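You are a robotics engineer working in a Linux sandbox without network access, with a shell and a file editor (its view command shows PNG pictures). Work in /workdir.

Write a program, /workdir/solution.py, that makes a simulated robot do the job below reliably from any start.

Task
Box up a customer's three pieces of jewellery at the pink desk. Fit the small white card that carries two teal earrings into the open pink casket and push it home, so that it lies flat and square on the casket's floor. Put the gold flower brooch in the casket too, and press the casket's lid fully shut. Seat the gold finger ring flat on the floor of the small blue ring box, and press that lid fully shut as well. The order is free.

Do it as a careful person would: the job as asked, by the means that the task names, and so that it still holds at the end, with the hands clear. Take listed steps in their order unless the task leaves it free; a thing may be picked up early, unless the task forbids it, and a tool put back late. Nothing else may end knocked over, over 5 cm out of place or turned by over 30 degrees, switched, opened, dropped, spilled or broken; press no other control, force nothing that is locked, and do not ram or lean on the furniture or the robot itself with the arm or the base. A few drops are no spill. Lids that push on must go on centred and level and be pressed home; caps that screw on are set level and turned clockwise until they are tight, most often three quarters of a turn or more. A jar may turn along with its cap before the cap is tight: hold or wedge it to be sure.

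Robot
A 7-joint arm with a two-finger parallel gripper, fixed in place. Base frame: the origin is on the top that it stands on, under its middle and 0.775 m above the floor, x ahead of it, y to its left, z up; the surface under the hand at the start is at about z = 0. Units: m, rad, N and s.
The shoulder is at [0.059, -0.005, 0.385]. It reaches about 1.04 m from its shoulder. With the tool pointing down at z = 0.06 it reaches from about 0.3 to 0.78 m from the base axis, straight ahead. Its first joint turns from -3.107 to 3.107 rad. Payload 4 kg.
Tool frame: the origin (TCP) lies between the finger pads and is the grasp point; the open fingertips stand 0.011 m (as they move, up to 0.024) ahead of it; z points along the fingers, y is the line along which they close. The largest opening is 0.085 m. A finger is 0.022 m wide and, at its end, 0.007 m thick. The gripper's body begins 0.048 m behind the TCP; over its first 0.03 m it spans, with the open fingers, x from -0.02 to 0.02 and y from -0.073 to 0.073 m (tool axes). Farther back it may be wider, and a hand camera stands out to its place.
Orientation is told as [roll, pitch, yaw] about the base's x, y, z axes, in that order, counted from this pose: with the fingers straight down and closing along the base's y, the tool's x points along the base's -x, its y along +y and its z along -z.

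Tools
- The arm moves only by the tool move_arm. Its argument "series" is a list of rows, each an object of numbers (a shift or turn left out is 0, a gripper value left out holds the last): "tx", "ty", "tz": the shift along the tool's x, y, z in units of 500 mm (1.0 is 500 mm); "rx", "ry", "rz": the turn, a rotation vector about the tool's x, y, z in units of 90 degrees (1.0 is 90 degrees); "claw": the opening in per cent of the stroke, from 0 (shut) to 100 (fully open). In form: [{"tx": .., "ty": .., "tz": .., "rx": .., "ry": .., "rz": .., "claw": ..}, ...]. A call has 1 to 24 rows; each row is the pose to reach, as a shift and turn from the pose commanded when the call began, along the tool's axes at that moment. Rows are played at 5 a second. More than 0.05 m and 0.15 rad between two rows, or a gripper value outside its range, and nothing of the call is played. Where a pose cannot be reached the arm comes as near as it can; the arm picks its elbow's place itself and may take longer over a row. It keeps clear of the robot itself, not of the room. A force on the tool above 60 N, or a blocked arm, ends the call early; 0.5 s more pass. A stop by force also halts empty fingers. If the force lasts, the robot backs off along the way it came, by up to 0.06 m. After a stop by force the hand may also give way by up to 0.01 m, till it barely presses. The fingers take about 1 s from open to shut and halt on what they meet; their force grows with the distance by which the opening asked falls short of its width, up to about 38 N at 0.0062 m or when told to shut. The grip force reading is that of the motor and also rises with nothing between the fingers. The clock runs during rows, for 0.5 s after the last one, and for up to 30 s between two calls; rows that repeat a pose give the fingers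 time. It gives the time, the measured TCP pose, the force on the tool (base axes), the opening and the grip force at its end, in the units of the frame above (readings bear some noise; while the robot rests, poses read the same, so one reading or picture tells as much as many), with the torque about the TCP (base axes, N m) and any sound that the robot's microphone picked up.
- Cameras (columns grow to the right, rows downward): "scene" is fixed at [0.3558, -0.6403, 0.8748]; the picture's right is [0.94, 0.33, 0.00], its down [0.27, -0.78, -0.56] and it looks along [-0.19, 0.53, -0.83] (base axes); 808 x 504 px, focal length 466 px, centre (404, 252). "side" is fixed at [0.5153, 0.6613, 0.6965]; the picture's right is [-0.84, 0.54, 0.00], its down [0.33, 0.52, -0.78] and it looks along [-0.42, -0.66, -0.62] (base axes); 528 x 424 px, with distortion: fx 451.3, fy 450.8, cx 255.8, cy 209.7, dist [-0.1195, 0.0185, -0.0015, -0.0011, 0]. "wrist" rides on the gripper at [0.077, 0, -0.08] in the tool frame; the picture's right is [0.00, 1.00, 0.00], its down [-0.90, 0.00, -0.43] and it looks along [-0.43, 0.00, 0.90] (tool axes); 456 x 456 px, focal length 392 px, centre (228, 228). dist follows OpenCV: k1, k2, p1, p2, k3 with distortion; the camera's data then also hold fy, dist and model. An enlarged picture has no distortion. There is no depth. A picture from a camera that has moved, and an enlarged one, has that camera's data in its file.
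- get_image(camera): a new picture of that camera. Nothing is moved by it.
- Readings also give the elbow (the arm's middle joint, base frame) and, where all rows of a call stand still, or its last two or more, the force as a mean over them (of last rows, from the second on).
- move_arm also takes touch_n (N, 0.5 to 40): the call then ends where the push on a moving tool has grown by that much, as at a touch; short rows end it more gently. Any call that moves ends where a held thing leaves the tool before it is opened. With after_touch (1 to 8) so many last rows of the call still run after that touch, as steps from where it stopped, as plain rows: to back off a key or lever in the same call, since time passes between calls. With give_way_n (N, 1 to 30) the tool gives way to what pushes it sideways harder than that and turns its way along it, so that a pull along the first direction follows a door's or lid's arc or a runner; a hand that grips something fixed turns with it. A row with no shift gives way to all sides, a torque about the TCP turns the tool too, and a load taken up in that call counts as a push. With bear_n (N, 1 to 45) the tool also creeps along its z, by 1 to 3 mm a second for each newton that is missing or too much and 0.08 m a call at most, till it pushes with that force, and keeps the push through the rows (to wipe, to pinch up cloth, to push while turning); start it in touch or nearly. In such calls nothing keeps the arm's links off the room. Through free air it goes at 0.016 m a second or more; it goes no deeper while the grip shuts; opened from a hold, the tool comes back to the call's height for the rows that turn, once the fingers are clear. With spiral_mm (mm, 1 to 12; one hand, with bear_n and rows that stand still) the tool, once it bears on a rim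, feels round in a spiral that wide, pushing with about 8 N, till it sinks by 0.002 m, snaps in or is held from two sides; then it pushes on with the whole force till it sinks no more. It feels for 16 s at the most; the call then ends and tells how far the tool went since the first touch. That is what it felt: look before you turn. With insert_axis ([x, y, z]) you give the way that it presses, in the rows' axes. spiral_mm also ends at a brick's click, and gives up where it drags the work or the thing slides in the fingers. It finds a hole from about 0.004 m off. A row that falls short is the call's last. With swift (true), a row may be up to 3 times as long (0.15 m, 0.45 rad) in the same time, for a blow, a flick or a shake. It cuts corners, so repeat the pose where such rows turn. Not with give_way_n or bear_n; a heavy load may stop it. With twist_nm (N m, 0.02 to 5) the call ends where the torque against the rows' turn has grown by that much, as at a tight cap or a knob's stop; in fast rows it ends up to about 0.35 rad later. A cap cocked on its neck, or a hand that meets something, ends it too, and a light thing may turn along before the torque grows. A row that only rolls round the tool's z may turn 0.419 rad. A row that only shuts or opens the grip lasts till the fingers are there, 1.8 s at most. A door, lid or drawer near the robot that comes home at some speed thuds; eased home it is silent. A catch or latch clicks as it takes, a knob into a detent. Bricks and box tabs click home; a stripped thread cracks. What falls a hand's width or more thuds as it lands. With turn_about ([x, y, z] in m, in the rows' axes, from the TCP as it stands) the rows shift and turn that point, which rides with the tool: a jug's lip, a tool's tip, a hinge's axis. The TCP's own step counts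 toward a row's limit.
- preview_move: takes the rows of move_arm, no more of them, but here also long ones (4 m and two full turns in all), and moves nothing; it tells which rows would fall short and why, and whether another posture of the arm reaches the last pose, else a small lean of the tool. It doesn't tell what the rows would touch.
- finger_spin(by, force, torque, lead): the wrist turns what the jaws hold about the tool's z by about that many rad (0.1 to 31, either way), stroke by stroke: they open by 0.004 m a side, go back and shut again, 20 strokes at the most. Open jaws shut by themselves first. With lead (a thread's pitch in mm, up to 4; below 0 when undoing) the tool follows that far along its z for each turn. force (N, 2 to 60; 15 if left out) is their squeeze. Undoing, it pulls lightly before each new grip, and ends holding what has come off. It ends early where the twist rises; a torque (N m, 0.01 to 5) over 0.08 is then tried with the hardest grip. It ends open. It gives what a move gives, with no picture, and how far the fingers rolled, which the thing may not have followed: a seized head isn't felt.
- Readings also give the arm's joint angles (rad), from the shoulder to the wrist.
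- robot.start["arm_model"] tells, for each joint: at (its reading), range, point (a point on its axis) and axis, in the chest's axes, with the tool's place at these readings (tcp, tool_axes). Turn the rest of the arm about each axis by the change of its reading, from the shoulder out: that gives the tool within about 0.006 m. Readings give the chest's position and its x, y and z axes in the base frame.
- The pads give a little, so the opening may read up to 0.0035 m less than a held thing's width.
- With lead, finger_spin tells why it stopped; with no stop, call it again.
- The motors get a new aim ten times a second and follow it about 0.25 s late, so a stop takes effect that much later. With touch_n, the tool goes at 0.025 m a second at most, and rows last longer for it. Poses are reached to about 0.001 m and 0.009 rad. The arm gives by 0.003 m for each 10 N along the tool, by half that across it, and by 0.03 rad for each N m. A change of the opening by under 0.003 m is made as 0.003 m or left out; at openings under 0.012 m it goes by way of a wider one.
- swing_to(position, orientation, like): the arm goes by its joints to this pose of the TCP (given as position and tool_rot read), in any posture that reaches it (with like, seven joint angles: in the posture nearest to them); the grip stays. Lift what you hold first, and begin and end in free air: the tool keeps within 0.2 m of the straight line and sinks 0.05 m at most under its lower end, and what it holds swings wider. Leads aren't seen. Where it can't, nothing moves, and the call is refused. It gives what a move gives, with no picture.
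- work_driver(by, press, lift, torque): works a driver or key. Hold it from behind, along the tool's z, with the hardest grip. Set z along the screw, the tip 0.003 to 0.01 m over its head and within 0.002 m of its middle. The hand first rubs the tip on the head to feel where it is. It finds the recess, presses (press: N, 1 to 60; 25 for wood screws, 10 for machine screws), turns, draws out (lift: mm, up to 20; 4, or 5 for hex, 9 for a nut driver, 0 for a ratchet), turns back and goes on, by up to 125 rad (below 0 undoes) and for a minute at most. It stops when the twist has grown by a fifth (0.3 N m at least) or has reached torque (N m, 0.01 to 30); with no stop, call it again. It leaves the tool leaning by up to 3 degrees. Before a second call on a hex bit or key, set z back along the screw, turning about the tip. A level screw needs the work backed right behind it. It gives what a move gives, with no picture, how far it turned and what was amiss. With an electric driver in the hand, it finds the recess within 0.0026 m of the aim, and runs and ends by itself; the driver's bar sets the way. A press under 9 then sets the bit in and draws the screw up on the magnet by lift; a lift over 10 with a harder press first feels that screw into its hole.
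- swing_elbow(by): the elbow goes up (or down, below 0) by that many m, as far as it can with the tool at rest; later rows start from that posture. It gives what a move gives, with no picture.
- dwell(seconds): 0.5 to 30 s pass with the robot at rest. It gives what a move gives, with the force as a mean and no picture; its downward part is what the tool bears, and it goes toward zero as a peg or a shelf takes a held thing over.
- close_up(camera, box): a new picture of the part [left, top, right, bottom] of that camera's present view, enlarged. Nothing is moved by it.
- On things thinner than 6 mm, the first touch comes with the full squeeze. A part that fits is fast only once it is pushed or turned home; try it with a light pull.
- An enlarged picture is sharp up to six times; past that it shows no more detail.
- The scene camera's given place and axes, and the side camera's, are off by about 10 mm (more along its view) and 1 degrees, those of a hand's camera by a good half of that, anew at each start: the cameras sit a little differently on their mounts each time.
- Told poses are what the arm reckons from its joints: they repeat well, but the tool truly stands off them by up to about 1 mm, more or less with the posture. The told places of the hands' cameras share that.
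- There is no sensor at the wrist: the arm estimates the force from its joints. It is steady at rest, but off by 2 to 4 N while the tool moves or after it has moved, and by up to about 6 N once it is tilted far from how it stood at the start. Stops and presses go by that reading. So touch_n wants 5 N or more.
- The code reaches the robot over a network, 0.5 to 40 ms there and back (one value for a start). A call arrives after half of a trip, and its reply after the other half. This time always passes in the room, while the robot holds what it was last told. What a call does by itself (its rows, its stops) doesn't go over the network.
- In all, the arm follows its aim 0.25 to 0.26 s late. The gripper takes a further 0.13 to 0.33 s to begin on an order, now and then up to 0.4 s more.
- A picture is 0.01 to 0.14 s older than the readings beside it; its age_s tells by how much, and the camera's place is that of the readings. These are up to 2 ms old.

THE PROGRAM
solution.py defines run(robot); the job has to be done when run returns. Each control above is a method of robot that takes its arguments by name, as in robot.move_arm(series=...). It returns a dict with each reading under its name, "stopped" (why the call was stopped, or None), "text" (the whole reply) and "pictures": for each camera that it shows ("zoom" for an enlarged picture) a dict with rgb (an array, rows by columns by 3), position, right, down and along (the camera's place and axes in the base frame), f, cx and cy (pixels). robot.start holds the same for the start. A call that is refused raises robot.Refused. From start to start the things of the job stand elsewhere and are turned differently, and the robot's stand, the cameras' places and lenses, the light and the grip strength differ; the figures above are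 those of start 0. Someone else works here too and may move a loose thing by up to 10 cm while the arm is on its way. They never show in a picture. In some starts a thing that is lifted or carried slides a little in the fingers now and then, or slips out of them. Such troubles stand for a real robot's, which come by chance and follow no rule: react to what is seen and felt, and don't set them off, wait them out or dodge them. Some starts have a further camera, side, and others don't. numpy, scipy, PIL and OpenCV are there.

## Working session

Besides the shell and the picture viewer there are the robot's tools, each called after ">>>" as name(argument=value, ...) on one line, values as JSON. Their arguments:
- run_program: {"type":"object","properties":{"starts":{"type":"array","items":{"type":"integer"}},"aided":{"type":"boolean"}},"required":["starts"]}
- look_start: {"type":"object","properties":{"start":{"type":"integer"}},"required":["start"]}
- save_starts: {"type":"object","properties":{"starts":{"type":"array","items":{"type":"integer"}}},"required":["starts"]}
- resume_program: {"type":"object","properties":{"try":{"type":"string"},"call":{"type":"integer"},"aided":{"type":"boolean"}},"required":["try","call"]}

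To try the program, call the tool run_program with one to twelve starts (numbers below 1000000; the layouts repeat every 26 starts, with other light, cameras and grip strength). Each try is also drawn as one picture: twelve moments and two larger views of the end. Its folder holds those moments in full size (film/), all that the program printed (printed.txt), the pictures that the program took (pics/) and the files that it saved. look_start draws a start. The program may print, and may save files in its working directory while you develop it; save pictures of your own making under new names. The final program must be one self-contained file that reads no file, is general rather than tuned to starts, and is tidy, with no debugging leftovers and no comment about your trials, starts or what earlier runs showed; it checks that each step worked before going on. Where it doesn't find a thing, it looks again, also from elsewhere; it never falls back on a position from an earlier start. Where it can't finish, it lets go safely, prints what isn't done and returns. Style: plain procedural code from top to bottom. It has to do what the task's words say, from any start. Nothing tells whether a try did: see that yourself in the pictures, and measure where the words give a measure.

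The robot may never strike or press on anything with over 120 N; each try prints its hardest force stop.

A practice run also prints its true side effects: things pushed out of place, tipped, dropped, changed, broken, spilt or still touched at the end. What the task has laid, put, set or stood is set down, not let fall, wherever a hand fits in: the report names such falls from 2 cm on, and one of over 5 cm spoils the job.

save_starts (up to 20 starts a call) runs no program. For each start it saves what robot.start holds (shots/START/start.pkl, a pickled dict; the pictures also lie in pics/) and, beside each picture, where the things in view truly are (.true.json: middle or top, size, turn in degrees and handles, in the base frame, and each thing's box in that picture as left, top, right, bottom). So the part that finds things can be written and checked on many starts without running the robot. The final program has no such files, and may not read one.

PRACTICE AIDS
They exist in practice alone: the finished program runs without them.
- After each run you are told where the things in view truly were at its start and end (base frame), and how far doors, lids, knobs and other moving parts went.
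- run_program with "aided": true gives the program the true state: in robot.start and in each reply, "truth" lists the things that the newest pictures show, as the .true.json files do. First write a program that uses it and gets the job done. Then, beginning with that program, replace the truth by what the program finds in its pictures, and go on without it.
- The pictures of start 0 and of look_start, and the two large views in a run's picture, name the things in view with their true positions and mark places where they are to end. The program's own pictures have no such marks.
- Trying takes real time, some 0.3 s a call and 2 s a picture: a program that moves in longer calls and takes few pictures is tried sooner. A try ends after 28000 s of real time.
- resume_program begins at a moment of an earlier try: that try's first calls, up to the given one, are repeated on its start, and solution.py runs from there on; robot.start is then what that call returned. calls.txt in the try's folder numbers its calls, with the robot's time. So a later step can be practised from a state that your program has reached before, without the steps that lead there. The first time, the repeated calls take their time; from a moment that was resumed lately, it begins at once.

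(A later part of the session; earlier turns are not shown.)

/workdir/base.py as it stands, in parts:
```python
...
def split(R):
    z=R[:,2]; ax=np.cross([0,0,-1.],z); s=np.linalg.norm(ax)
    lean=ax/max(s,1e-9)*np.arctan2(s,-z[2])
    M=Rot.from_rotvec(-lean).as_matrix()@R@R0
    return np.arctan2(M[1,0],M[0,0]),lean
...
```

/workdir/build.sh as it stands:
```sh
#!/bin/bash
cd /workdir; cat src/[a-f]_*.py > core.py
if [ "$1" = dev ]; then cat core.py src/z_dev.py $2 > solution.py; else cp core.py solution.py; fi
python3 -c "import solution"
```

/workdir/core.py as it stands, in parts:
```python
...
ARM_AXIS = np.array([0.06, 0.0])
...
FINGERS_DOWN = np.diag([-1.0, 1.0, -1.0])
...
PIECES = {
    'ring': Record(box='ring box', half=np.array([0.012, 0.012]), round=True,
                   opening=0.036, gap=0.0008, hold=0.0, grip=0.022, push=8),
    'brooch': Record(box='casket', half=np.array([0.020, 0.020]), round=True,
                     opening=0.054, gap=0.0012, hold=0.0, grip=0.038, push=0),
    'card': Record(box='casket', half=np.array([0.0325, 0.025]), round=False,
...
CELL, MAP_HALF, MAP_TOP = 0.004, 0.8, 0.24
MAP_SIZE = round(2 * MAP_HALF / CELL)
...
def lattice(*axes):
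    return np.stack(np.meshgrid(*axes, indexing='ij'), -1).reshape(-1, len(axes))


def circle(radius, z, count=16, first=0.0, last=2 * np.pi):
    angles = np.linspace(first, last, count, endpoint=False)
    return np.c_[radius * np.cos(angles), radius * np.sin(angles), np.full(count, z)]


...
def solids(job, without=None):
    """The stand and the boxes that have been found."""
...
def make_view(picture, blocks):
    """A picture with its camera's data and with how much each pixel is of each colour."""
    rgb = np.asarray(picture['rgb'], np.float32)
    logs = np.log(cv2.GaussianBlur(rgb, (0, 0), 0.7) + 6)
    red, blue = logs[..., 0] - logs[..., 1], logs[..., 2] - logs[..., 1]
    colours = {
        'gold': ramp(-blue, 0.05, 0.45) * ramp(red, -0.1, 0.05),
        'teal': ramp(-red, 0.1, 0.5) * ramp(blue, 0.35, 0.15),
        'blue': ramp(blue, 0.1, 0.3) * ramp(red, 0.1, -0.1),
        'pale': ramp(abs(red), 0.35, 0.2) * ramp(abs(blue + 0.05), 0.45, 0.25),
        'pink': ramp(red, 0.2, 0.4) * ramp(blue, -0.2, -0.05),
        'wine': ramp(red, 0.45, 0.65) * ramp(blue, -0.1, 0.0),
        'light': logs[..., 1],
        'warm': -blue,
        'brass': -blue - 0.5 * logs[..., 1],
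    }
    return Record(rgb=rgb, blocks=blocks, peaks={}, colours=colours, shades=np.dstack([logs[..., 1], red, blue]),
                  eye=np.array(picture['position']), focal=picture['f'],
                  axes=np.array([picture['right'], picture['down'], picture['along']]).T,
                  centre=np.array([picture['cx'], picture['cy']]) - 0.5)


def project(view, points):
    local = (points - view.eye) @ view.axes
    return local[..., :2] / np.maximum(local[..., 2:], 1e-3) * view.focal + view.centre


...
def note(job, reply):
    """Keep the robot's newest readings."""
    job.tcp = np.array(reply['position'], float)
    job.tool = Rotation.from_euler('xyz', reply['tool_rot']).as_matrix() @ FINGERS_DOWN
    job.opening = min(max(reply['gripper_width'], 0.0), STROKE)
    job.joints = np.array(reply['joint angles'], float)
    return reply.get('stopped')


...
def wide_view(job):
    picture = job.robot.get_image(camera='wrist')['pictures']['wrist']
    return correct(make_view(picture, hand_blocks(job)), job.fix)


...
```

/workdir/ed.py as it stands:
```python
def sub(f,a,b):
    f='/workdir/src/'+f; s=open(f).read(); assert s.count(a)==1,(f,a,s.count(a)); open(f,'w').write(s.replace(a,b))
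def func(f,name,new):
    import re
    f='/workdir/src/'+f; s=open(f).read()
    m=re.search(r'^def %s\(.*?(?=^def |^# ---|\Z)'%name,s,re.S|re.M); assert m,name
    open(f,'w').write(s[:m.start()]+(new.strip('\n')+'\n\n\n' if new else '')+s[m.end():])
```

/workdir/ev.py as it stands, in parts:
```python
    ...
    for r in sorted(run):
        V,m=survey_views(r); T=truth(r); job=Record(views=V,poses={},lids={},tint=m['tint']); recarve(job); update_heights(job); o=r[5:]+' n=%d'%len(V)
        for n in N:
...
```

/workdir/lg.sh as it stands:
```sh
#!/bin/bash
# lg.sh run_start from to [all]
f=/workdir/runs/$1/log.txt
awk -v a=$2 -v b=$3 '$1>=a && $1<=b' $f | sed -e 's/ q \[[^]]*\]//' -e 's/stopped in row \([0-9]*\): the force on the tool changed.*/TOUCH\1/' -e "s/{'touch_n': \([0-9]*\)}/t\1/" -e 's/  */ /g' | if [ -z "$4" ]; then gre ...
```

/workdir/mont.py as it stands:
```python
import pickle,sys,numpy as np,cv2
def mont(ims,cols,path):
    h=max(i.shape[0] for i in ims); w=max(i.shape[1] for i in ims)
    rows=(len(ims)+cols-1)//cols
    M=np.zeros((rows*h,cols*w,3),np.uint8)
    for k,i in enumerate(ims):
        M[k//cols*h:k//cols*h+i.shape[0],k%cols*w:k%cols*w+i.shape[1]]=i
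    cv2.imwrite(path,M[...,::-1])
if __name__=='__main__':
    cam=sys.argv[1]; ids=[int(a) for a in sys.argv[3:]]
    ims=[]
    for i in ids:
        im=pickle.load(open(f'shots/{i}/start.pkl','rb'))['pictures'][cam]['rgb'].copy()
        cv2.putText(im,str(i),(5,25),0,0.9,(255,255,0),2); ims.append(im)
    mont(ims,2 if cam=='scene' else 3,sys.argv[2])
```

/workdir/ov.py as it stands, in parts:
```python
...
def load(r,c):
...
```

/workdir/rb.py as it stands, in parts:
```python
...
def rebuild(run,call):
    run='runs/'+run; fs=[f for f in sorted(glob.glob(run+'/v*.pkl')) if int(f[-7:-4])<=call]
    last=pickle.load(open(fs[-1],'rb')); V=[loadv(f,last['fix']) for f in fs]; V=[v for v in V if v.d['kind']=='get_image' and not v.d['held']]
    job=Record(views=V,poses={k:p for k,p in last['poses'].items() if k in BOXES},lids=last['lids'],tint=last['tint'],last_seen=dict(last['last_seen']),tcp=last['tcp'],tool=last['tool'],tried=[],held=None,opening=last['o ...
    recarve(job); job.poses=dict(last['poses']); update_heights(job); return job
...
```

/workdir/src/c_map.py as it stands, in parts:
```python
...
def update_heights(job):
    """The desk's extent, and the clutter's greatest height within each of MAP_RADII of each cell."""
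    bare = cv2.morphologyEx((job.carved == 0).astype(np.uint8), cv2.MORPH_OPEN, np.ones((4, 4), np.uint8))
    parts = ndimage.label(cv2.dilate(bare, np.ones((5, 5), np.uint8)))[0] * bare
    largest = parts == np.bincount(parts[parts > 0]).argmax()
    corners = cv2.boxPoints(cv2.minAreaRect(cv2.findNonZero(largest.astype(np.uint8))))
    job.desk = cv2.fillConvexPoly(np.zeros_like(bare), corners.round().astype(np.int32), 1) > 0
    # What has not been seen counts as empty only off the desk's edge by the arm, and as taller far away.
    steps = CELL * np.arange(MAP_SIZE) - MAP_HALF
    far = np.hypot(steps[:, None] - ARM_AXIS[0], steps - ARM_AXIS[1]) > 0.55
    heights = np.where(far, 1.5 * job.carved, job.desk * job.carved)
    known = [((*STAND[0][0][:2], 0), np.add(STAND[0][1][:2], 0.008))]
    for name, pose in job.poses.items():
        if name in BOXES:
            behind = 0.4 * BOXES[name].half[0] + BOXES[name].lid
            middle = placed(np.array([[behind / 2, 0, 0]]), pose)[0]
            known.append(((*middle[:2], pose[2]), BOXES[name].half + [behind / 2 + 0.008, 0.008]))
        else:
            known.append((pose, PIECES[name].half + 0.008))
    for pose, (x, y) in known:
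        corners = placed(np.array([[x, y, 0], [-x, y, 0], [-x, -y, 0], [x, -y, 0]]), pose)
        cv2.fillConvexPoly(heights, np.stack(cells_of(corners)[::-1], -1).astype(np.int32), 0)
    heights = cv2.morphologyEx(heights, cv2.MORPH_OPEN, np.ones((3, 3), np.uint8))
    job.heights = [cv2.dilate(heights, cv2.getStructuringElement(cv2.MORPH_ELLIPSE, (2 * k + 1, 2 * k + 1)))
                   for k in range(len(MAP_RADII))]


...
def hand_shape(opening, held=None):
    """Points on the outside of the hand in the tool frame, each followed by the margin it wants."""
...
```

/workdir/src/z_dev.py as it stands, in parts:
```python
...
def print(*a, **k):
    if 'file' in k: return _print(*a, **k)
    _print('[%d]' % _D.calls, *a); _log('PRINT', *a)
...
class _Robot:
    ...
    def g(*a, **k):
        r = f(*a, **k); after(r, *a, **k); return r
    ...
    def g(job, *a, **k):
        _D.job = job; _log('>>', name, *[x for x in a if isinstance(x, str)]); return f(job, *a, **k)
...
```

View /workdir/v/b.png

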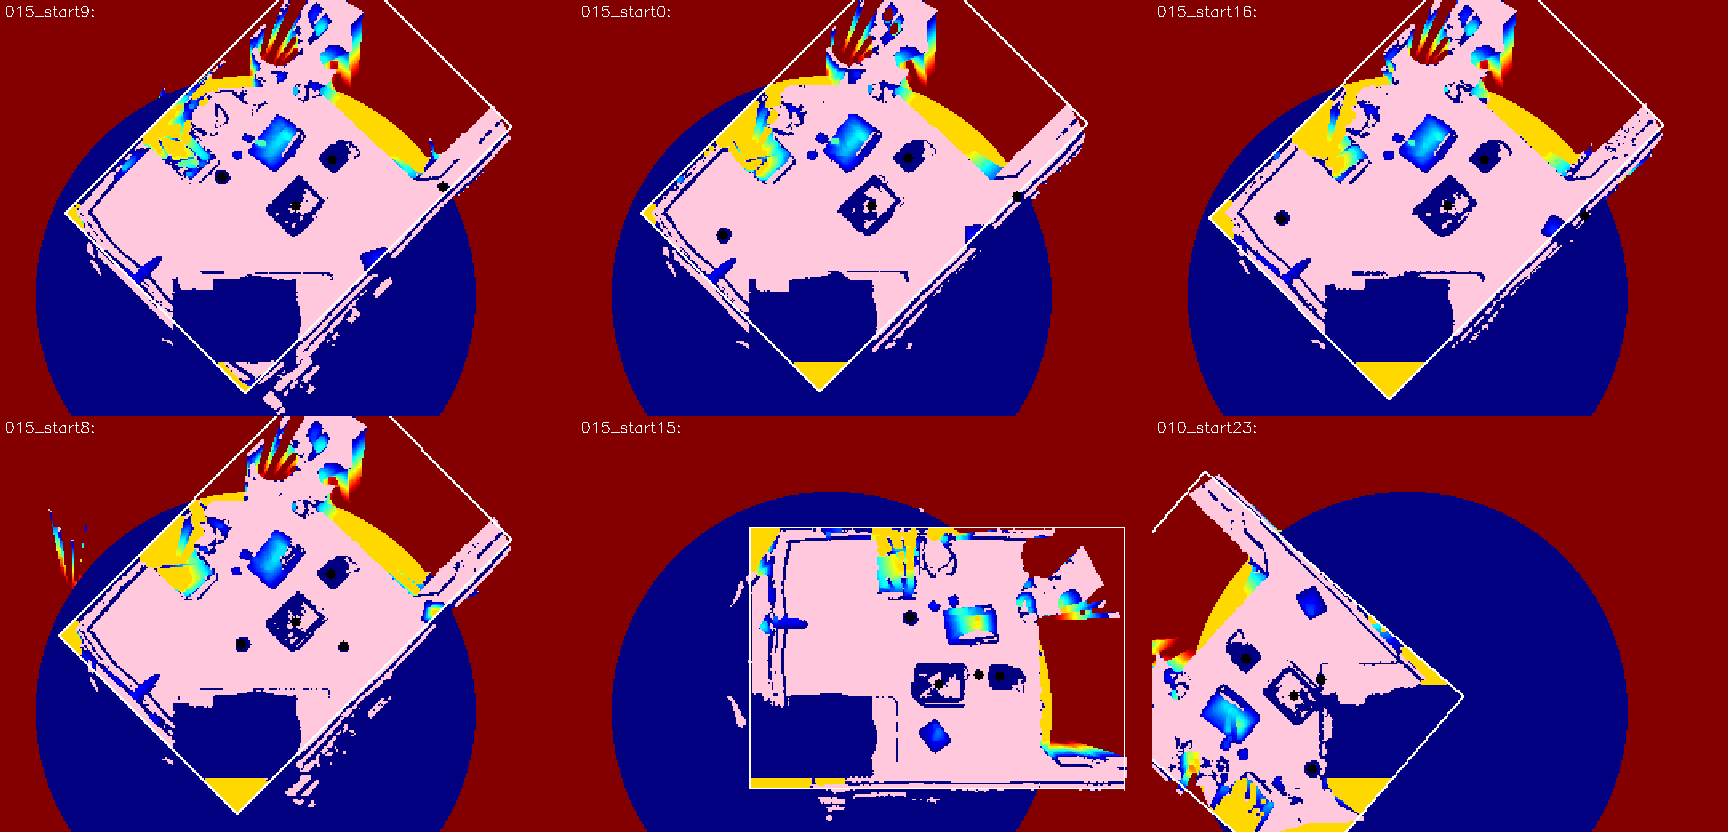

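View /workdir/v/a.png

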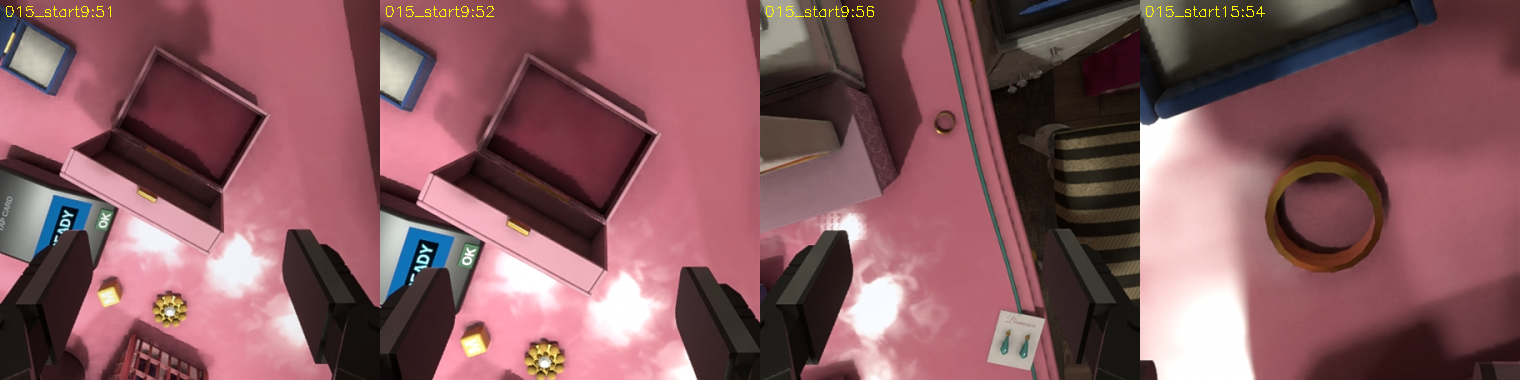

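```bash
cd /workdir && python3 - <<'EOF'
from ed import *
sub('c_map.py', """    # What has not been seen counts as empty only off the desk's edge by the arm, and as taller far away.
    steps = CELL * np.arange(MAP_SIZE) - MAP_HALF
    far = np.hypot(steps[:, None] - ARM_AXIS[0], steps - ARM_AXIS[1]) > 0.55
""", """    # What has not been seen is taller far away, and empty only off the desk's edge by the arm or by a piece.
    steps = CELL * np.arange(MAP_SIZE) - MAP_HALF
    far = np.hypot(steps[:, None] - ARM_AXIS[0], steps - ARM_AXIS[1]) > 0.55
    for _, pose in (job.last_seen[name] for name in PIECES if name in job.last_seen):
        far &= job.desk | (np.hypot(steps[:, None] - pose[0], steps - pose[1]) > 0.2)
""")
EOF
sed -i "s/job=Record(views=V,poses={},lids={},tint=m\['tint'\])/job=Record(views=V,poses={},lids={},last_seen={},tint=m['tint'])/" ev.py
./build.sh dev; python3 - <<'EOF'
import os,sys; os.chdir('/workdir'); sys.path.insert(0,'.')
from rb import *
job=rebuild('015_start15',54); tcp=np.array([0.1564,-0.3657,0.040]); tool=job.tool; sh=hand_shape(0.0365)
P=tcp+sh[:,:3]@tool.T
for c,a,h in solids(job):
    b=abs((P-c)@a)-h; g=np.linalg.norm(np.maximum(b,0),axis=-1)+np.minimum(b.max(-1),0); k=g.argmin()
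    if g[k]<0.025: print(c,h,'gap %.4f'%g[k],sh[k],P[k])
print(job.poses)
EOF
./lg.sh 015_start15 60 80 | cut -c1-130; grep -h "^ *5[67] " runs/015_start15/log.txt | cut -c1-250; ls runs/015_start15/film; sed -n 56,58p runs/015_start15/calls.txt
```

```text
[ 0.149 -0.396  0.01 ] [0.002 0.024 0.01 ] gap 0.0086 [ 0.011 -0.025  0.023  0.003] [ 0.175 -0.386  0.018]
[ 0.127 -0.419  0.01 ] [0.024 0.002 0.01 ] gap 0.0241 [0.011 0.018 0.023 0.003] [ 0.135 -0.372  0.018]
[ 0.172 -0.419  0.01 ] [0.024 0.002 0.01 ] gap 0.0086 [ 0.011 -0.025  0.023  0.003] [ 0.175 -0.386  0.018]
[ 0.129 -0.326  0.02 ] [0.04  0.002 0.02 ] gap 0.0181 [-0.019  0.025 -0.017  0.006] [ 0.14  -0.337  0.055]
[ 0.187 -0.27   0.079] [0.041 0.058 0.011] gap 0.0082 [-0.032 -0.019 -0.078  0.012] [ 0.187 -0.336  0.115]
{'ring box': array([ 0.149, -0.419,  4.711]), 'casket': array([ 0.13 , -0.27 , -0.003]), 'ring': array([ 0.154, -0.368,  0.   ]), 'brooch': array([ 0.295, -0.198,  0.   ]), 'card': array([-0.002, -0.258,  3.771])}
 64 89.0 scan ring box score 1.27 [ 0.1493 -0.4188 4.7124] err [-0.7 1.2 0. ] z0.012
 64 89.0 edges ring box crisp 0.98 moved [-0.1 -0.2 -0.1] err [-0.9 1.1 -0.1] z0.012
 64 89.0 >> pick ring
 64 89.0 choose 3.09 own 2.40 crowd [0. 0.11] head -80 pitch 5 roll -0 r 0.352 az -75 tw -5
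 67 92.9 scan ring score 1.58 [ 0.1546 -0.3674 0. ] err [ -0.4 0.6 -138. ] z0.003
 73 103.6 >> place ring
 73 103.6 choose 4.39 own 0.60 crowd [0.12 0.12 0.58] head 270 pitch 5 roll -0 r 0.402 az -77 tw -13
 77 107.5 edges ring box crisp 0.98 moved [ 0.6 -1.3 -0. ] err [-0.2 -0.2 -0.1] z0.012
 56  78.9     move 12 {'touch_n': 8} [ 0.1562 -0.3654  0.0408] w 0.0365 F [ 1.1 -2.5  2.6] q [-1.19  0.86  0.11  2.16 -0.42  0.07 -0.24] stopped in row 12: the force on the tool changed by as much as was ask 
 57  80.9     move 6 {'touch_n': 8} [ 0.1564 -0.3657  0.0401] w 0.0365 F [-1.   0.1  2.2] q [-1.2   0.86  0.1   2.16 -0.42  0.07 -0.23] stopped in row 6: the force on the tool changed by as much as was aske 
 57  80.9 PRINT pack: the fingers met something over the ring
 57  80.9 >> back_off
00_0s.png
01_19s.png
02_47s.png
03_60s.png
04_79s.png
05_97s.png
06_119s.png
07_146s.png
08_176s.png
09_199s.png
10_234s.png
11_270s.png
56 78.9 s move_arm
57 80.9 s move_arm
58 82.5 s move_arm
```

```bash
cd /workdir && python3 -c "
import cv2
im=cv2.imread('runs/015_start15/film/04_79s.png'); print(im.shape); h,w=im.shape[:2]
cv2.imwrite('v/a.png',cv2.resize(im,None,fx=1.5,fy=1.5))"
```

```text
(400, 640, 3)
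```

View /workdir/v/a.png

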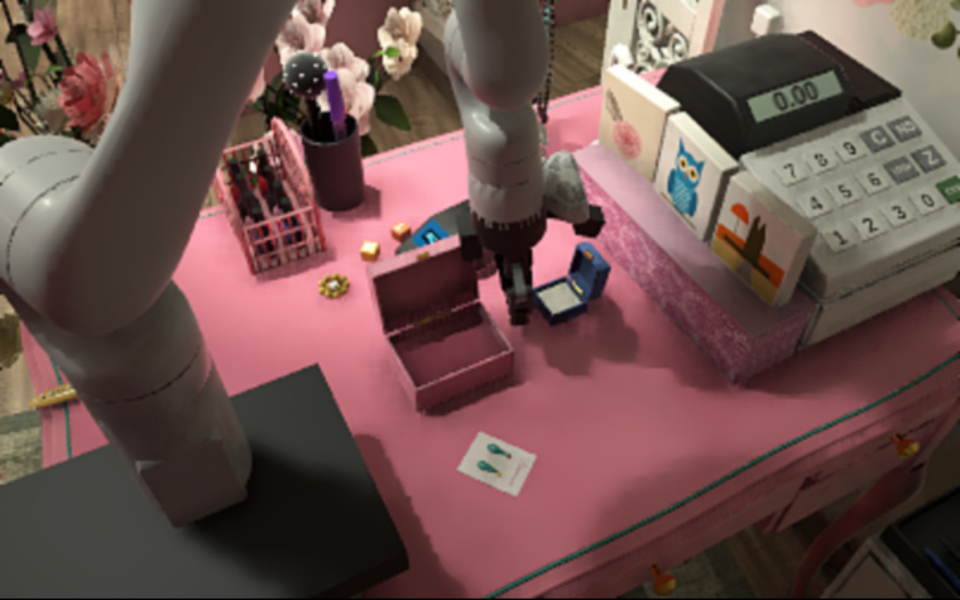

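```bash
cd /workdir && python3 -c "
import cv2,numpy as np
from mont import mont
ims=[]
for f in ['04_79s','05_97s','06_119s','07_146s']:
    im=cv2.imread('runs/015_start15/film/%s.png'%f)[40:260,240:440,::-1]
    im=(255*(im/255.)**0.55).astype(np.uint8)
    ims.append(cv2.resize(im,None,fx=2.2,fy=2.2,interpolation=cv2.INTER_CUBIC))
mont(ims,4,'v/a.png')"
```

```text
(no output)
```

View /workdir/v/a.png

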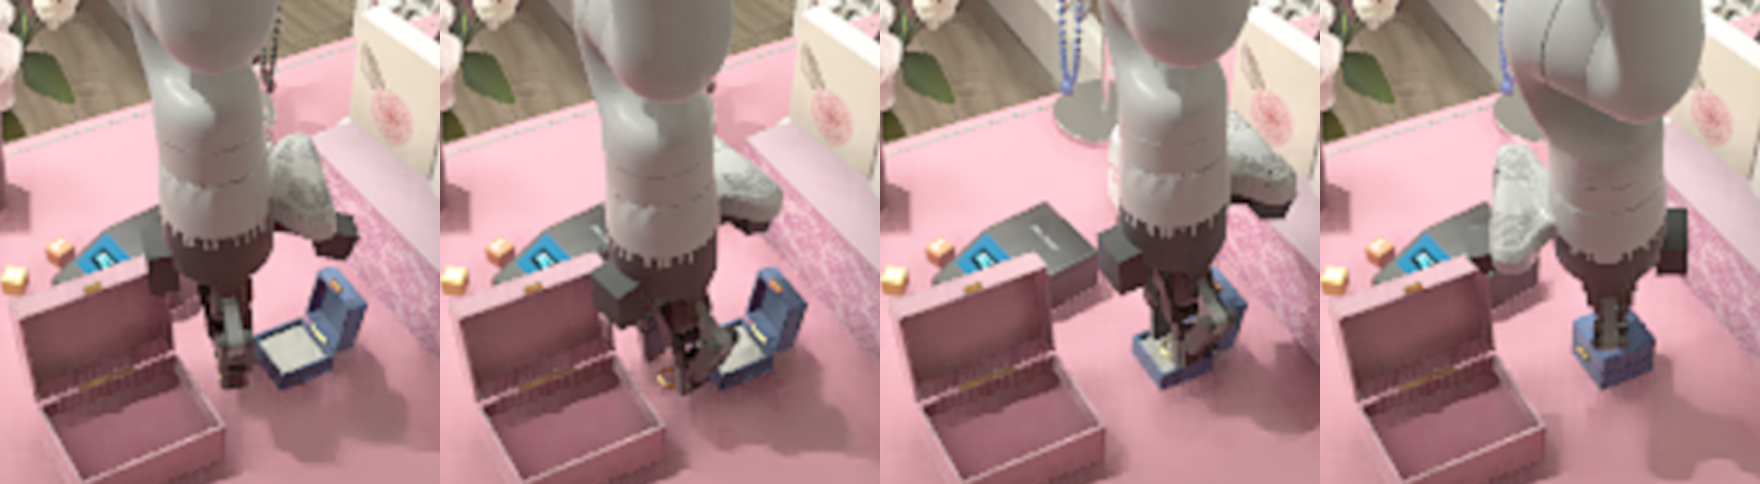

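```bash
cd /workdir && cat > hs.py <<'EOF'
import sys,pickle,glob
from core import *
from mont import mont
ims=[]
extra=lattice([-0.0385,-0.0635],[-0.02,0.02],[-0.078,-0.12])
for a in sys.argv[1:]:
    s,cam=a.split(':')
    st=pickle.load(open(f'shots/{s}/start.pkl','rb'))
    if cam not in st['pictures']: continue
    p=st['pictures'][cam]; v=make_view(p,[]); tcp=np.array(st['position']); tool=Rotation.from_euler('xyz',st['tool_rot']).as_matrix()@FINGERS_DOWN
    c=project(v,tcp+tool@[0,0,-0.08]); k=3.2; r=70
    M=np.array([[k,0,k*(r-c[0])],[0,k,k*(r-c[1])]]); im=cv2.warpAffine((255*(v.rgb/255)**0.55).astype(np.uint8),M,(int(2*r*k),)*2,flags=cv2.INTER_CUBIC)
    for P,col in ((hand_shape(0.085)[:,:3],(0,255,0)),(extra,(255,0,0))):
        for q in project(v,tcp+P@tool.T): cv2.circle(im,tuple((M@[*q,1]).astype(int).tolist()),1 if col[1] else 2,col,-1)
    cv2.putText(im,a+str(np.round(st['tool_rot'],1)),(4,16),0,0.5,(255,255,0),1); ims.append(im)
mont(ims[:8],4,'v/a.png')
EOF
python3 hs.py 0:scene 0:side 1:scene 15:scene 15:side 4:scene 4:side 6:scene 23:scene 23:side 7:side 7:scene
```

```text
(no output)
```

View /workdir/v/a.png

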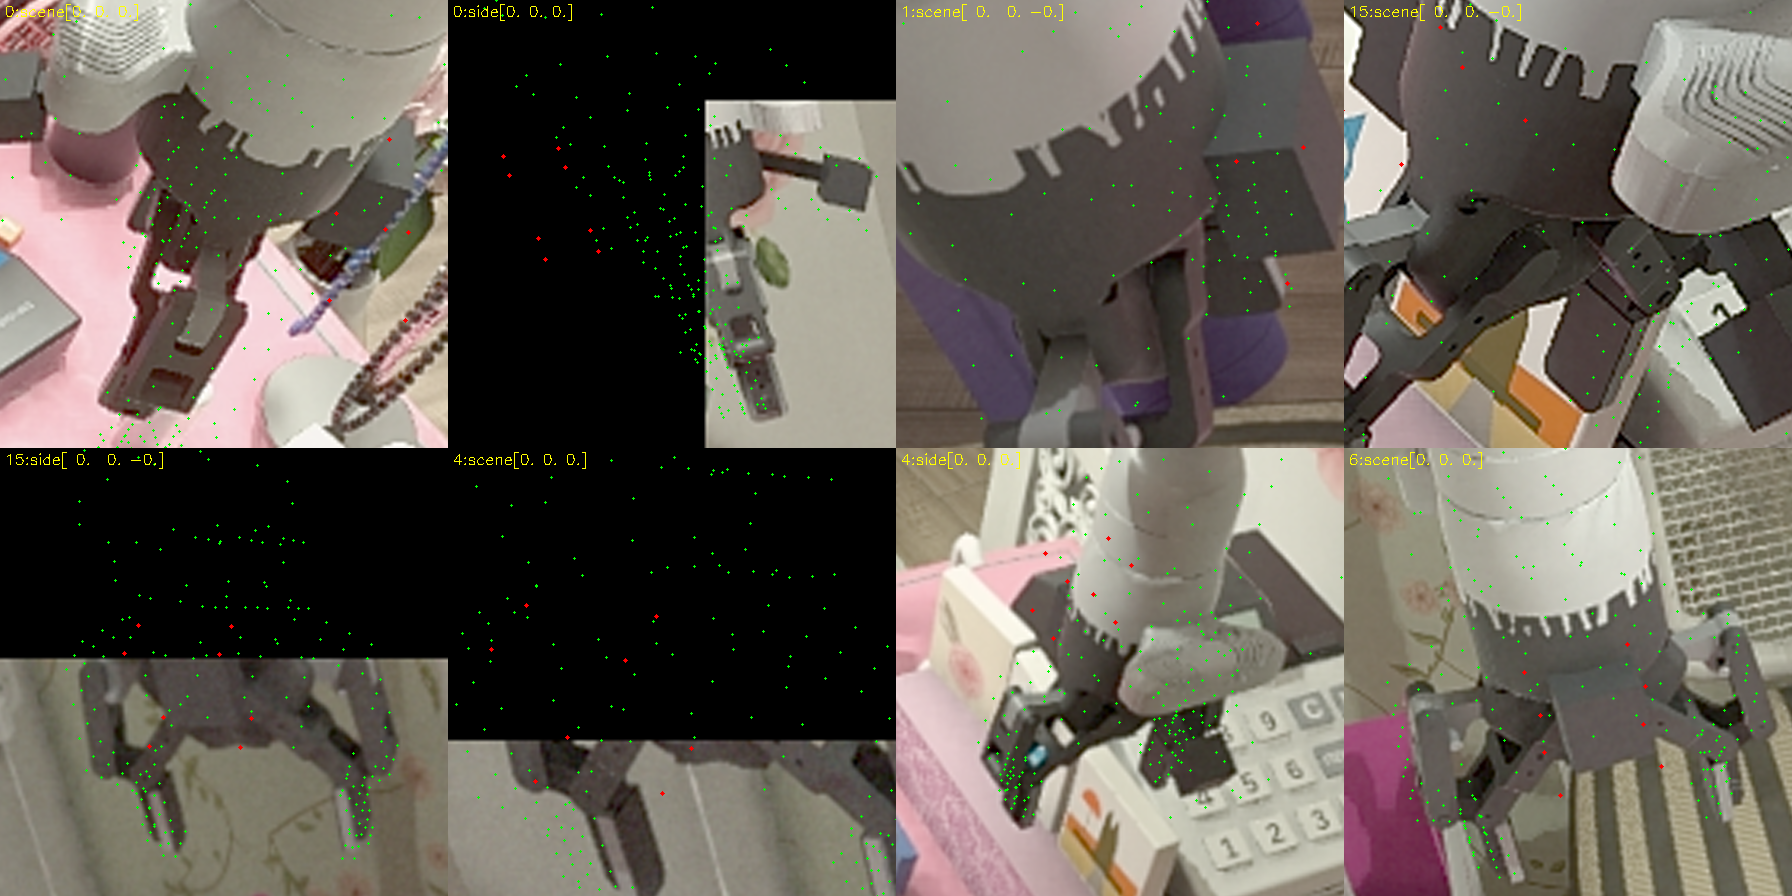

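```bash
cd /workdir && cat build.sh && wc -l src/*.py && cat src/a_head.py src/c_map.py
```

```text
#!/bin/bash
cd /workdir; cat src/[a-f]_*.py > core.py
if [ "$1" = dev ]; then cat core.py src/z_dev.py $2 > solution.py; else cp core.py solution.py; fi
python3 -c "import solution"
  170 src/a_head.py
  207 src/b_see.py
  142 src/c_map.py
  221 src/d_move.py
  189 src/e_find.py
  336 src/f_job.py
   64 src/z_dev.py
 1329 total
"""Box up a ring, a brooch and an earring card, and shut the two boxes.

The wrist camera surveys the desk, is calibrated on the gripper's own fingers, and finds the
pieces, the boxes and the free space. Every grasp and every placing is then planned clear of the
surroundings, aimed with a fresh close look, made by touch and checked afterwards.

Lengths are in metres and angles in radians. A pose on the desk is (x, y, direction).
"""
from types import SimpleNamespace as Record

import cv2
import numpy as np
from scipy import ndimage
from scipy.optimize import least_squares
from scipy.spatial.transform import Rotation

# The robot and its stand.
ARM_AXIS = np.array([0.06, 0.0])
WRIST_BACK = 0.3095
WRIST_RADIUS = (0.247, 0.70)
MAX_AZIMUTH = np.radians(99)
MAX_TWIST = 2.7
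STROKE = 0.085
PAD_HALF, PAD_THICK = 0.011, 0.0063
POLE = np.array([-0.066, 0.186])
STAND = [((0.010, 0.0555, 0.0875), (0.107, 0.175, 0.0175)),
         ((0.0, 0.0, 0.035), (0.10, 0.10, 0.035)),
         ((*ARM_AXIS, 0.3), (0.046, 0.046, 0.2)),
         ((*POLE, 0.5), (0.028, 0.028, 0.4))]
LENS = np.array([0.077, 0.0, -0.0798])
LENS_AXES = np.array([[0.0, 1.0, 0.0], [-0.9029, 0.0, -0.4298], [-0.4298, 0.0, 0.9029]]).T
FINGERS_DOWN = np.diag([-1.0, 1.0, -1.0])
UP = np.array([0.0, 0.0, 1.0])
HOVER = 0.065

# The boxes: x points from the middle to the hinge; half is the outer half size.
WALL = 0.003
LID_OPEN = np.radians(100)
BOXES = {
    'ring box': Record(half=np.array([0.024, 0.024]), floor=0.012, rim=0.020, lid=0.018),
    'casket': Record(half=np.array([0.040, 0.0575]), floor=0.024, rim=0.040, lid=0.0215),
}

# The pieces: x runs along the card towards its lettering. The pads come down at the opening, close
# at the gap over the desk, take the piece at hold on its x and stand grip apart; push (N) sends it home.
PIECES = {
    'ring': Record(box='ring box', half=np.array([0.012, 0.012]), round=True,
                   opening=0.036, gap=0.0008, hold=0.0, grip=0.022, push=8),
    'brooch': Record(box='casket', half=np.array([0.020, 0.020]), round=True,
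                     opening=0.054, gap=0.0012, hold=0.0, grip=0.038, push=0),
    'card': Record(box='casket', half=np.array([0.0325, 0.025]), round=False,
                   opening=0.044, gap=0.0022, hold=-0.007, grip=0.030, push=15),
}
PITCHES = np.radians(np.arange(-35, 36, 5))
RELEASE = 0.004
CARD_SHIFT, CARD_HOME = 0.019, 0.0115
BOX_SLIDE = 0.033
LID_PUSHES = (18, 30)

# The map of what stands on the desk.
CELL, MAP_HALF, MAP_TOP = 0.004, 0.8, 0.24
MAP_SIZE = round(2 * MAP_HALF / CELL)
MAP_RADII = CELL * np.arange(6)
MAX_VIEWS = 40


class Trouble(Exception):
    """A step did not go as it should have."""


# ---------------------------------------------------------------------------------- geometry

def wrap(angle):
    return (angle + np.pi) % (2 * np.pi) - np.pi


def ramp(value, low, high):
    return np.clip((value - low) / (high - low), 0, 1)


def turn(axis, angle):
    """Rotation matrices about one axis, for one angle or an array of them."""
    angle = np.asarray(angle, float)
    vectors = angle.reshape(-1, 1) * np.eye(3)['xyz'.index(axis)]
    return Rotation.from_rotvec(vectors).as_matrix().reshape(angle.shape + (3, 3))


def placed(points, pose):
    """Points of a thing in the base frame, for one pose or an array of poses."""
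    pose = np.asarray(pose)
    return points @ turn('z', -pose[..., 2]) + (pose * [1, 1, 0])[..., None, :]


def lattice(*axes):
    return np.stack(np.meshgrid(*axes, indexing='ij'), -1).reshape(-1, len(axes))


def circle(radius, z, count=16, first=0.0, last=2 * np.pi):
    angles = np.linspace(first, last, count, endpoint=False)
    return np.c_[radius * np.cos(angles), radius * np.sin(angles), np.full(count, z)]


def side(half, z, index, count=8):
    """Points along one side of a level rectangle: 0 is the +x side, then anticlockwise."""
    along = np.linspace(-0.8, 0.8, count)
    x, y = [(1, along), (along, 1), (-1, along), (along, -1)][index]
    return np.stack(np.broadcast_arrays(x * half[0], y * half[1], z), -1)


def fingertip(opening):
    """How far the fingertips stand ahead of the TCP at this opening."""
    return np.sqrt(0.0575 ** 2 - (0.037 - (0.0853 - opening) / 2) ** 2) - 0.033


def lid_frame(box, angle):
    """The hinge and the lid's axes in the frame of its box; the shut lid lies along -x."""
    return np.array([box.half[0], 0, box.rim + 0.001]), turn('y', angle)


def relative(pose, frame):
    """The place of a pose in the frame of another."""
    return (pose[:2] - frame[:2]) @ turn('z', frame[2])[:2, :2]


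def inside(job, box, pose, margin=0.0):
    return (abs(relative(pose, job.poses[box])) < BOXES[box].half - WALL - margin).all()


def open_boxes(job):
    return [box for box in BOXES if box in job.poses and job.lids[box] > 0]


def floor_under(job, pose):
    """The height of what a piece at this pose lies on: the floor of a box, or the desk."""
    return max([BOXES[box].floor for box in open_boxes(job) if inside(job, box, pose)], default=0.0)


def box_solids(name, pose, lid_angle):
    """The walls and the lid of a box, each as (centre, axes, half size)."""
    box = BOXES[name]
    (x, y), z = box.half, box.rim / 2
    hinge, lid_axes = lid_frame(box, lid_angle)
    parts = [((sign * (x - WALL / 2), 0, z), np.eye(3), (WALL / 2, y, z)) for sign in (-1, 1)]
    parts += [((0, sign * (y - WALL / 2), z), np.eye(3), (x, WALL / 2, z)) for sign in (-1, 1)]
    parts.append((hinge + lid_axes @ [-x, 0, box.lid / 2], lid_axes, (x + 0.001, y, box.lid / 2)))
    return [(placed(np.array([centre]), pose)[0], turn('z', pose[2]) @ axes, np.array(half))
            for centre, axes, half in parts]


def solids(job, without=None):
    """The stand and the boxes that have been found."""
    found = [(np.array(centre), np.eye(3), np.array(half)) for centre, half in STAND]
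    for name in BOXES:
        if name in job.poses and name != without:
            found += box_solids(name, job.poses[name], job.lids[name])
    return found


def hidden(points, eye, blocks):
    """Whether one of the blocks stands between the eye and each point."""
    covered = np.zeros(np.broadcast(points, eye).shape[:-1], bool)
    for centre, axes, half in blocks:
        start = (eye - centre) @ axes
        way = (points - eye) @ axes + 1e-12
        near, far = (-half - start) / way, (half - start) / way
        enter, leave = np.minimum(near, far).max(-1), np.maximum(near, far).min(-1)
        covered = covered | ((enter < leave) & (leave > 0) & (enter < 0.99))
    return covered


# -------------------------------------------------------------------------------- free space

def desk_tint(view):
    """The desk's brightness, redness and blueness in a view that shows much of it."""
    bright = (view.colours['pink'] > 0.9) & (view.rgb[..., 0] > 110) & (view.rgb[..., 0] < 245)
    return np.median(view.shades[bright], 0)


def bare_desk(job, view):
    """The pixels that show smooth pink desk, rather than clutter, a box or the robot."""
    light, red, blue = (cv2.GaussianBlur(view.shades, (0, 0), 0.8) - job.tint).transpose(2, 0, 1)
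    grain = cv2.blur(abs(view.shades[..., 0] - cv2.GaussianBlur(view.shades[..., 0], (0, 0), 2)), (5, 5))
    rich = red > np.where(view.rgb[..., 0] > 248, -0.3, -0.13)
    bare = rich & (red < 0.25) & (abs(blue + 0.02) < 0.1) & (light > -1.5) & (grain < 0.04)
    rows, columns = bare.shape
    pixels = lattice(np.arange(1.5, rows, 4), np.arange(1.5, columns, 4))[:, ::-1]
    rays = np.c_[(pixels - view.centre) / view.focal, np.ones(len(pixels))] @ view.axes.T
    ground = view.eye - rays * view.eye[2] / np.minimum(rays[:, 2:], -0.2)
    covered = hidden(ground, view.eye, solids(job) + view.blocks) | (rays[:, 2] > -0.2)
    covered = cv2.dilate(covered.reshape(-1, len(np.arange(1.5, columns, 4))).astype(np.uint8), None)
    bare &= cv2.resize(covered, (columns, rows)) == 0
    return cv2.morphologyEx(bare.astype(np.float32), cv2.MORPH_OPEN, np.ones((5, 5), np.uint8))


def carve(job, view):
    """Lower the map wherever this view looks through to the bare desk."""
    bare = bare_desk(job, view)
    for z in np.arange(0, min(MAP_TOP, view.eye[2] - 0.05), 0.006):
        through = from_above(view, bare, (-MAP_HALF, -MAP_HALF), CELL, MAP_SIZE, z) > 0.9
        job.carved[through & (job.carved > z)] = z


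def recarve(job):
    job.carved = np.full((MAP_SIZE, MAP_SIZE), MAP_TOP, np.float32)
    for view in job.views:
        carve(job, view)


def cells_of(points):
    index = np.clip(np.round((points[..., :2] + MAP_HALF) / CELL).astype(int), 0, MAP_SIZE - 1)
    return index[..., 0], index[..., 1]


def bare_share(job, centre, radius):
    """How much of a circle on the desk has been seen bare."""
    return np.mean(job.carved[cells_of(circle(radius, 0, 24)[:, :2] + centre[:2])] == 0)


def update_heights(job):
    """The desk's extent, and the clutter's greatest height within each of MAP_RADII of each cell."""
    bare = cv2.morphologyEx((job.carved == 0).astype(np.uint8), cv2.MORPH_OPEN, np.ones((4, 4), np.uint8))
    parts = ndimage.label(cv2.dilate(bare, np.ones((5, 5), np.uint8)))[0] * bare
    largest = parts == np.bincount(parts[parts > 0]).argmax()
    corners = cv2.boxPoints(cv2.minAreaRect(cv2.findNonZero(largest.astype(np.uint8))))
    job.desk = cv2.fillConvexPoly(np.zeros_like(bare), corners.round().astype(np.int32), 1) > 0
    # What has not been seen is taller far away, and empty only off the desk's edge by the arm or by a piece.
    steps = CELL * np.arange(MAP_SIZE) - MAP_HALF
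    far = np.hypot(steps[:, None] - ARM_AXIS[0], steps - ARM_AXIS[1]) > 0.55
    for _, pose in (job.last_seen[name] for name in PIECES if name in job.last_seen):
        far &= job.desk | (np.hypot(steps[:, None] - pose[0], steps - pose[1]) > 0.2)
    heights = np.where(far, 1.5 * job.carved, job.desk * job.carved)
    known = [((*STAND[0][0][:2], 0), np.add(STAND[0][1][:2], 0.008))]
    for name, pose in job.poses.items():
        if name in BOXES:
            behind = 0.4 * BOXES[name].half[0] + BOXES[name].lid
            middle = placed(np.array([[behind / 2, 0, 0]]), pose)[0]
            known.append(((*middle[:2], pose[2]), BOXES[name].half + [behind / 2 + 0.008, 0.008]))
        else:
            known.append((pose, PIECES[name].half + 0.008))
    for pose, (x, y) in known:
        corners = placed(np.array([[x, y, 0], [-x, y, 0], [-x, -y, 0], [x, -y, 0]]), pose)
        cv2.fillConvexPoly(heights, np.stack(cells_of(corners)[::-1], -1).astype(np.int32), 0)
    heights = cv2.morphologyEx(heights, cv2.MORPH_OPEN, np.ones((3, 3), np.uint8))
    job.heights = [cv2.dilate(heights, cv2.getStructuringElement(cv2.MORPH_ELLIPSE, (2 * k + 1, 2 * k + 1)))
                   for k in range(len(MAP_RADII))]


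def held_corners(held):
    """Points round the piece in the fingers, in the tool frame."""
    piece = PIECES[held.name]
    rim = circle(piece.half[0], 0, 12) if piece.round else lattice(*[[-1, 0, 1]] * 2, [0]) * [*piece.half, 0]
    level = placed(rim, (0, 0, held.turned)) + held.offset
    return level @ attitude(0, held.pitch, 0)


def hand_shape(opening, held=None):
    """Points on the outside of the hand in the tool frame, each followed by the margin it wants."""
    inner, tip = opening / 2, fingertip(opening)
    knuckle = np.array([0.061, -0.0635]) + opening / STROKE * np.array([0.007, -0.0235])
    finger = np.array([[PAD_HALF, inner, tip, 0.003],
                       [PAD_HALF, inner + PAD_THICK, tip, 0.003],
                       [PAD_HALF, inner + PAD_THICK, tip - 0.0062, 0.003],
                       [0.0075, inner + 0.0135, tip - 0.0062, 0.003],
                       [0.0075, inner + 0.0135, tip - 0.034, 0.004],
                       [0.0135, inner + 0.031, tip - 0.048, 0.008],
                       [0.0135, *knuckle, 0.010],
                       [0.0195, 0.0375, -0.1, 0.010]])
    profile = np.vstack([finger[:3], *[np.linspace(a, b, 3, endpoint=False) for a, b in zip(finger[3:], finger[4:])],
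                         np.linspace(finger[2], [PAD_HALF, inner + PAD_THICK, tip - 0.0375, 0.004], 4)[1:],
                         np.linspace([0.0195, inner + 0.007, tip - 0.04, 0.006], [0.0195, 0.013, -0.078, 0.01], 3)])
    parts = [profile * [x, y, 1, 1] for x in (-1, 0, 1) for y in (-1, 1)]
    bulky = [circle(0.0375, z, 12) for z in (-0.078, -0.105, -0.13)]
    bulky += [circle(0.046, z, 12) for z in (-0.155, -0.19, -0.23, -0.27)]
    bulky.append(LENS + lattice([-0.021, 0, 0.021], [-0.021, 0, 0.021], [-0.025, 0.005]) @ LENS_AXES.T)
    bulky.append(lattice([0.08], [-0.045, 0, 0.045], [-0.15, -0.2]))
    parts += [np.c_[points, np.full(len(points), 0.012)] for points in bulky]
    if held:
        corners = held_corners(held)
        parts.append(np.c_[corners, np.full(len(corners), 0.003)])
    return np.vstack(parts)


def hand_blocks(job):
    """What the fingers and the piece in them hide from the wrist camera, as (centre, axes, half size)."""
    inner, tip = job.opening / 2, fingertip(job.opening)
    finger = [((0, inner + 0.0032, tip - 0.019), (0.0115, 0.004, 0.0195)),
              ((0, inner + 0.008, tip - 0.025), (0.008, 0.007, 0.0195)),
              ((0, inner + 0.018, tip - 0.058), (0.02, 0.018, 0.022))]
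    blocks = [(job.tcp + job.tool @ np.multiply(centre, [1, sign, 1]), job.tool, np.array(half))
              for centre, half in finger for sign in (-1, 1)]
    if job.held:
        base, pose = held_pose(job)
        half = np.r_[PIECES[job.held.name].half + 0.003, 0.0003]
        blocks.append((np.r_[pose[:2], base], turn('z', pose[2]), half))
    return blocks


def crowding(job, tcps, tools, shape, room=0.0, without=None):
    """How far the hand intrudes on its margins at each pose: 0 is clear, 1 is touching."""
    points = (tcps[..., None, :] + shape[:, :3] @ np.swapaxes(tools, -1, -2)).astype(np.float32)
    cells = cells_of(points)
    gap = np.full(points.shape[:-1], 1.0)
    for radius, heights in zip(MAP_RADII, job.heights):
        top = heights[cells]
        gap = np.minimum(gap, np.where(top > 0, np.hypot(radius, np.maximum(points[..., 2] - top, 0)), 1))
    for centre, axes, half in solids(job, without):
        beyond = abs((points - centre) @ axes) - half
        gap = np.minimum(gap, np.linalg.norm(np.maximum(beyond, 0), axis=-1) + np.minimum(beyond.max(-1), 0))
    intrusion = np.maximum(1 - gap / (shape[:, 3] + room), 0) ** 2
    return intrusion.max(-1) + 5 * intrusion.mean(-1)
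```

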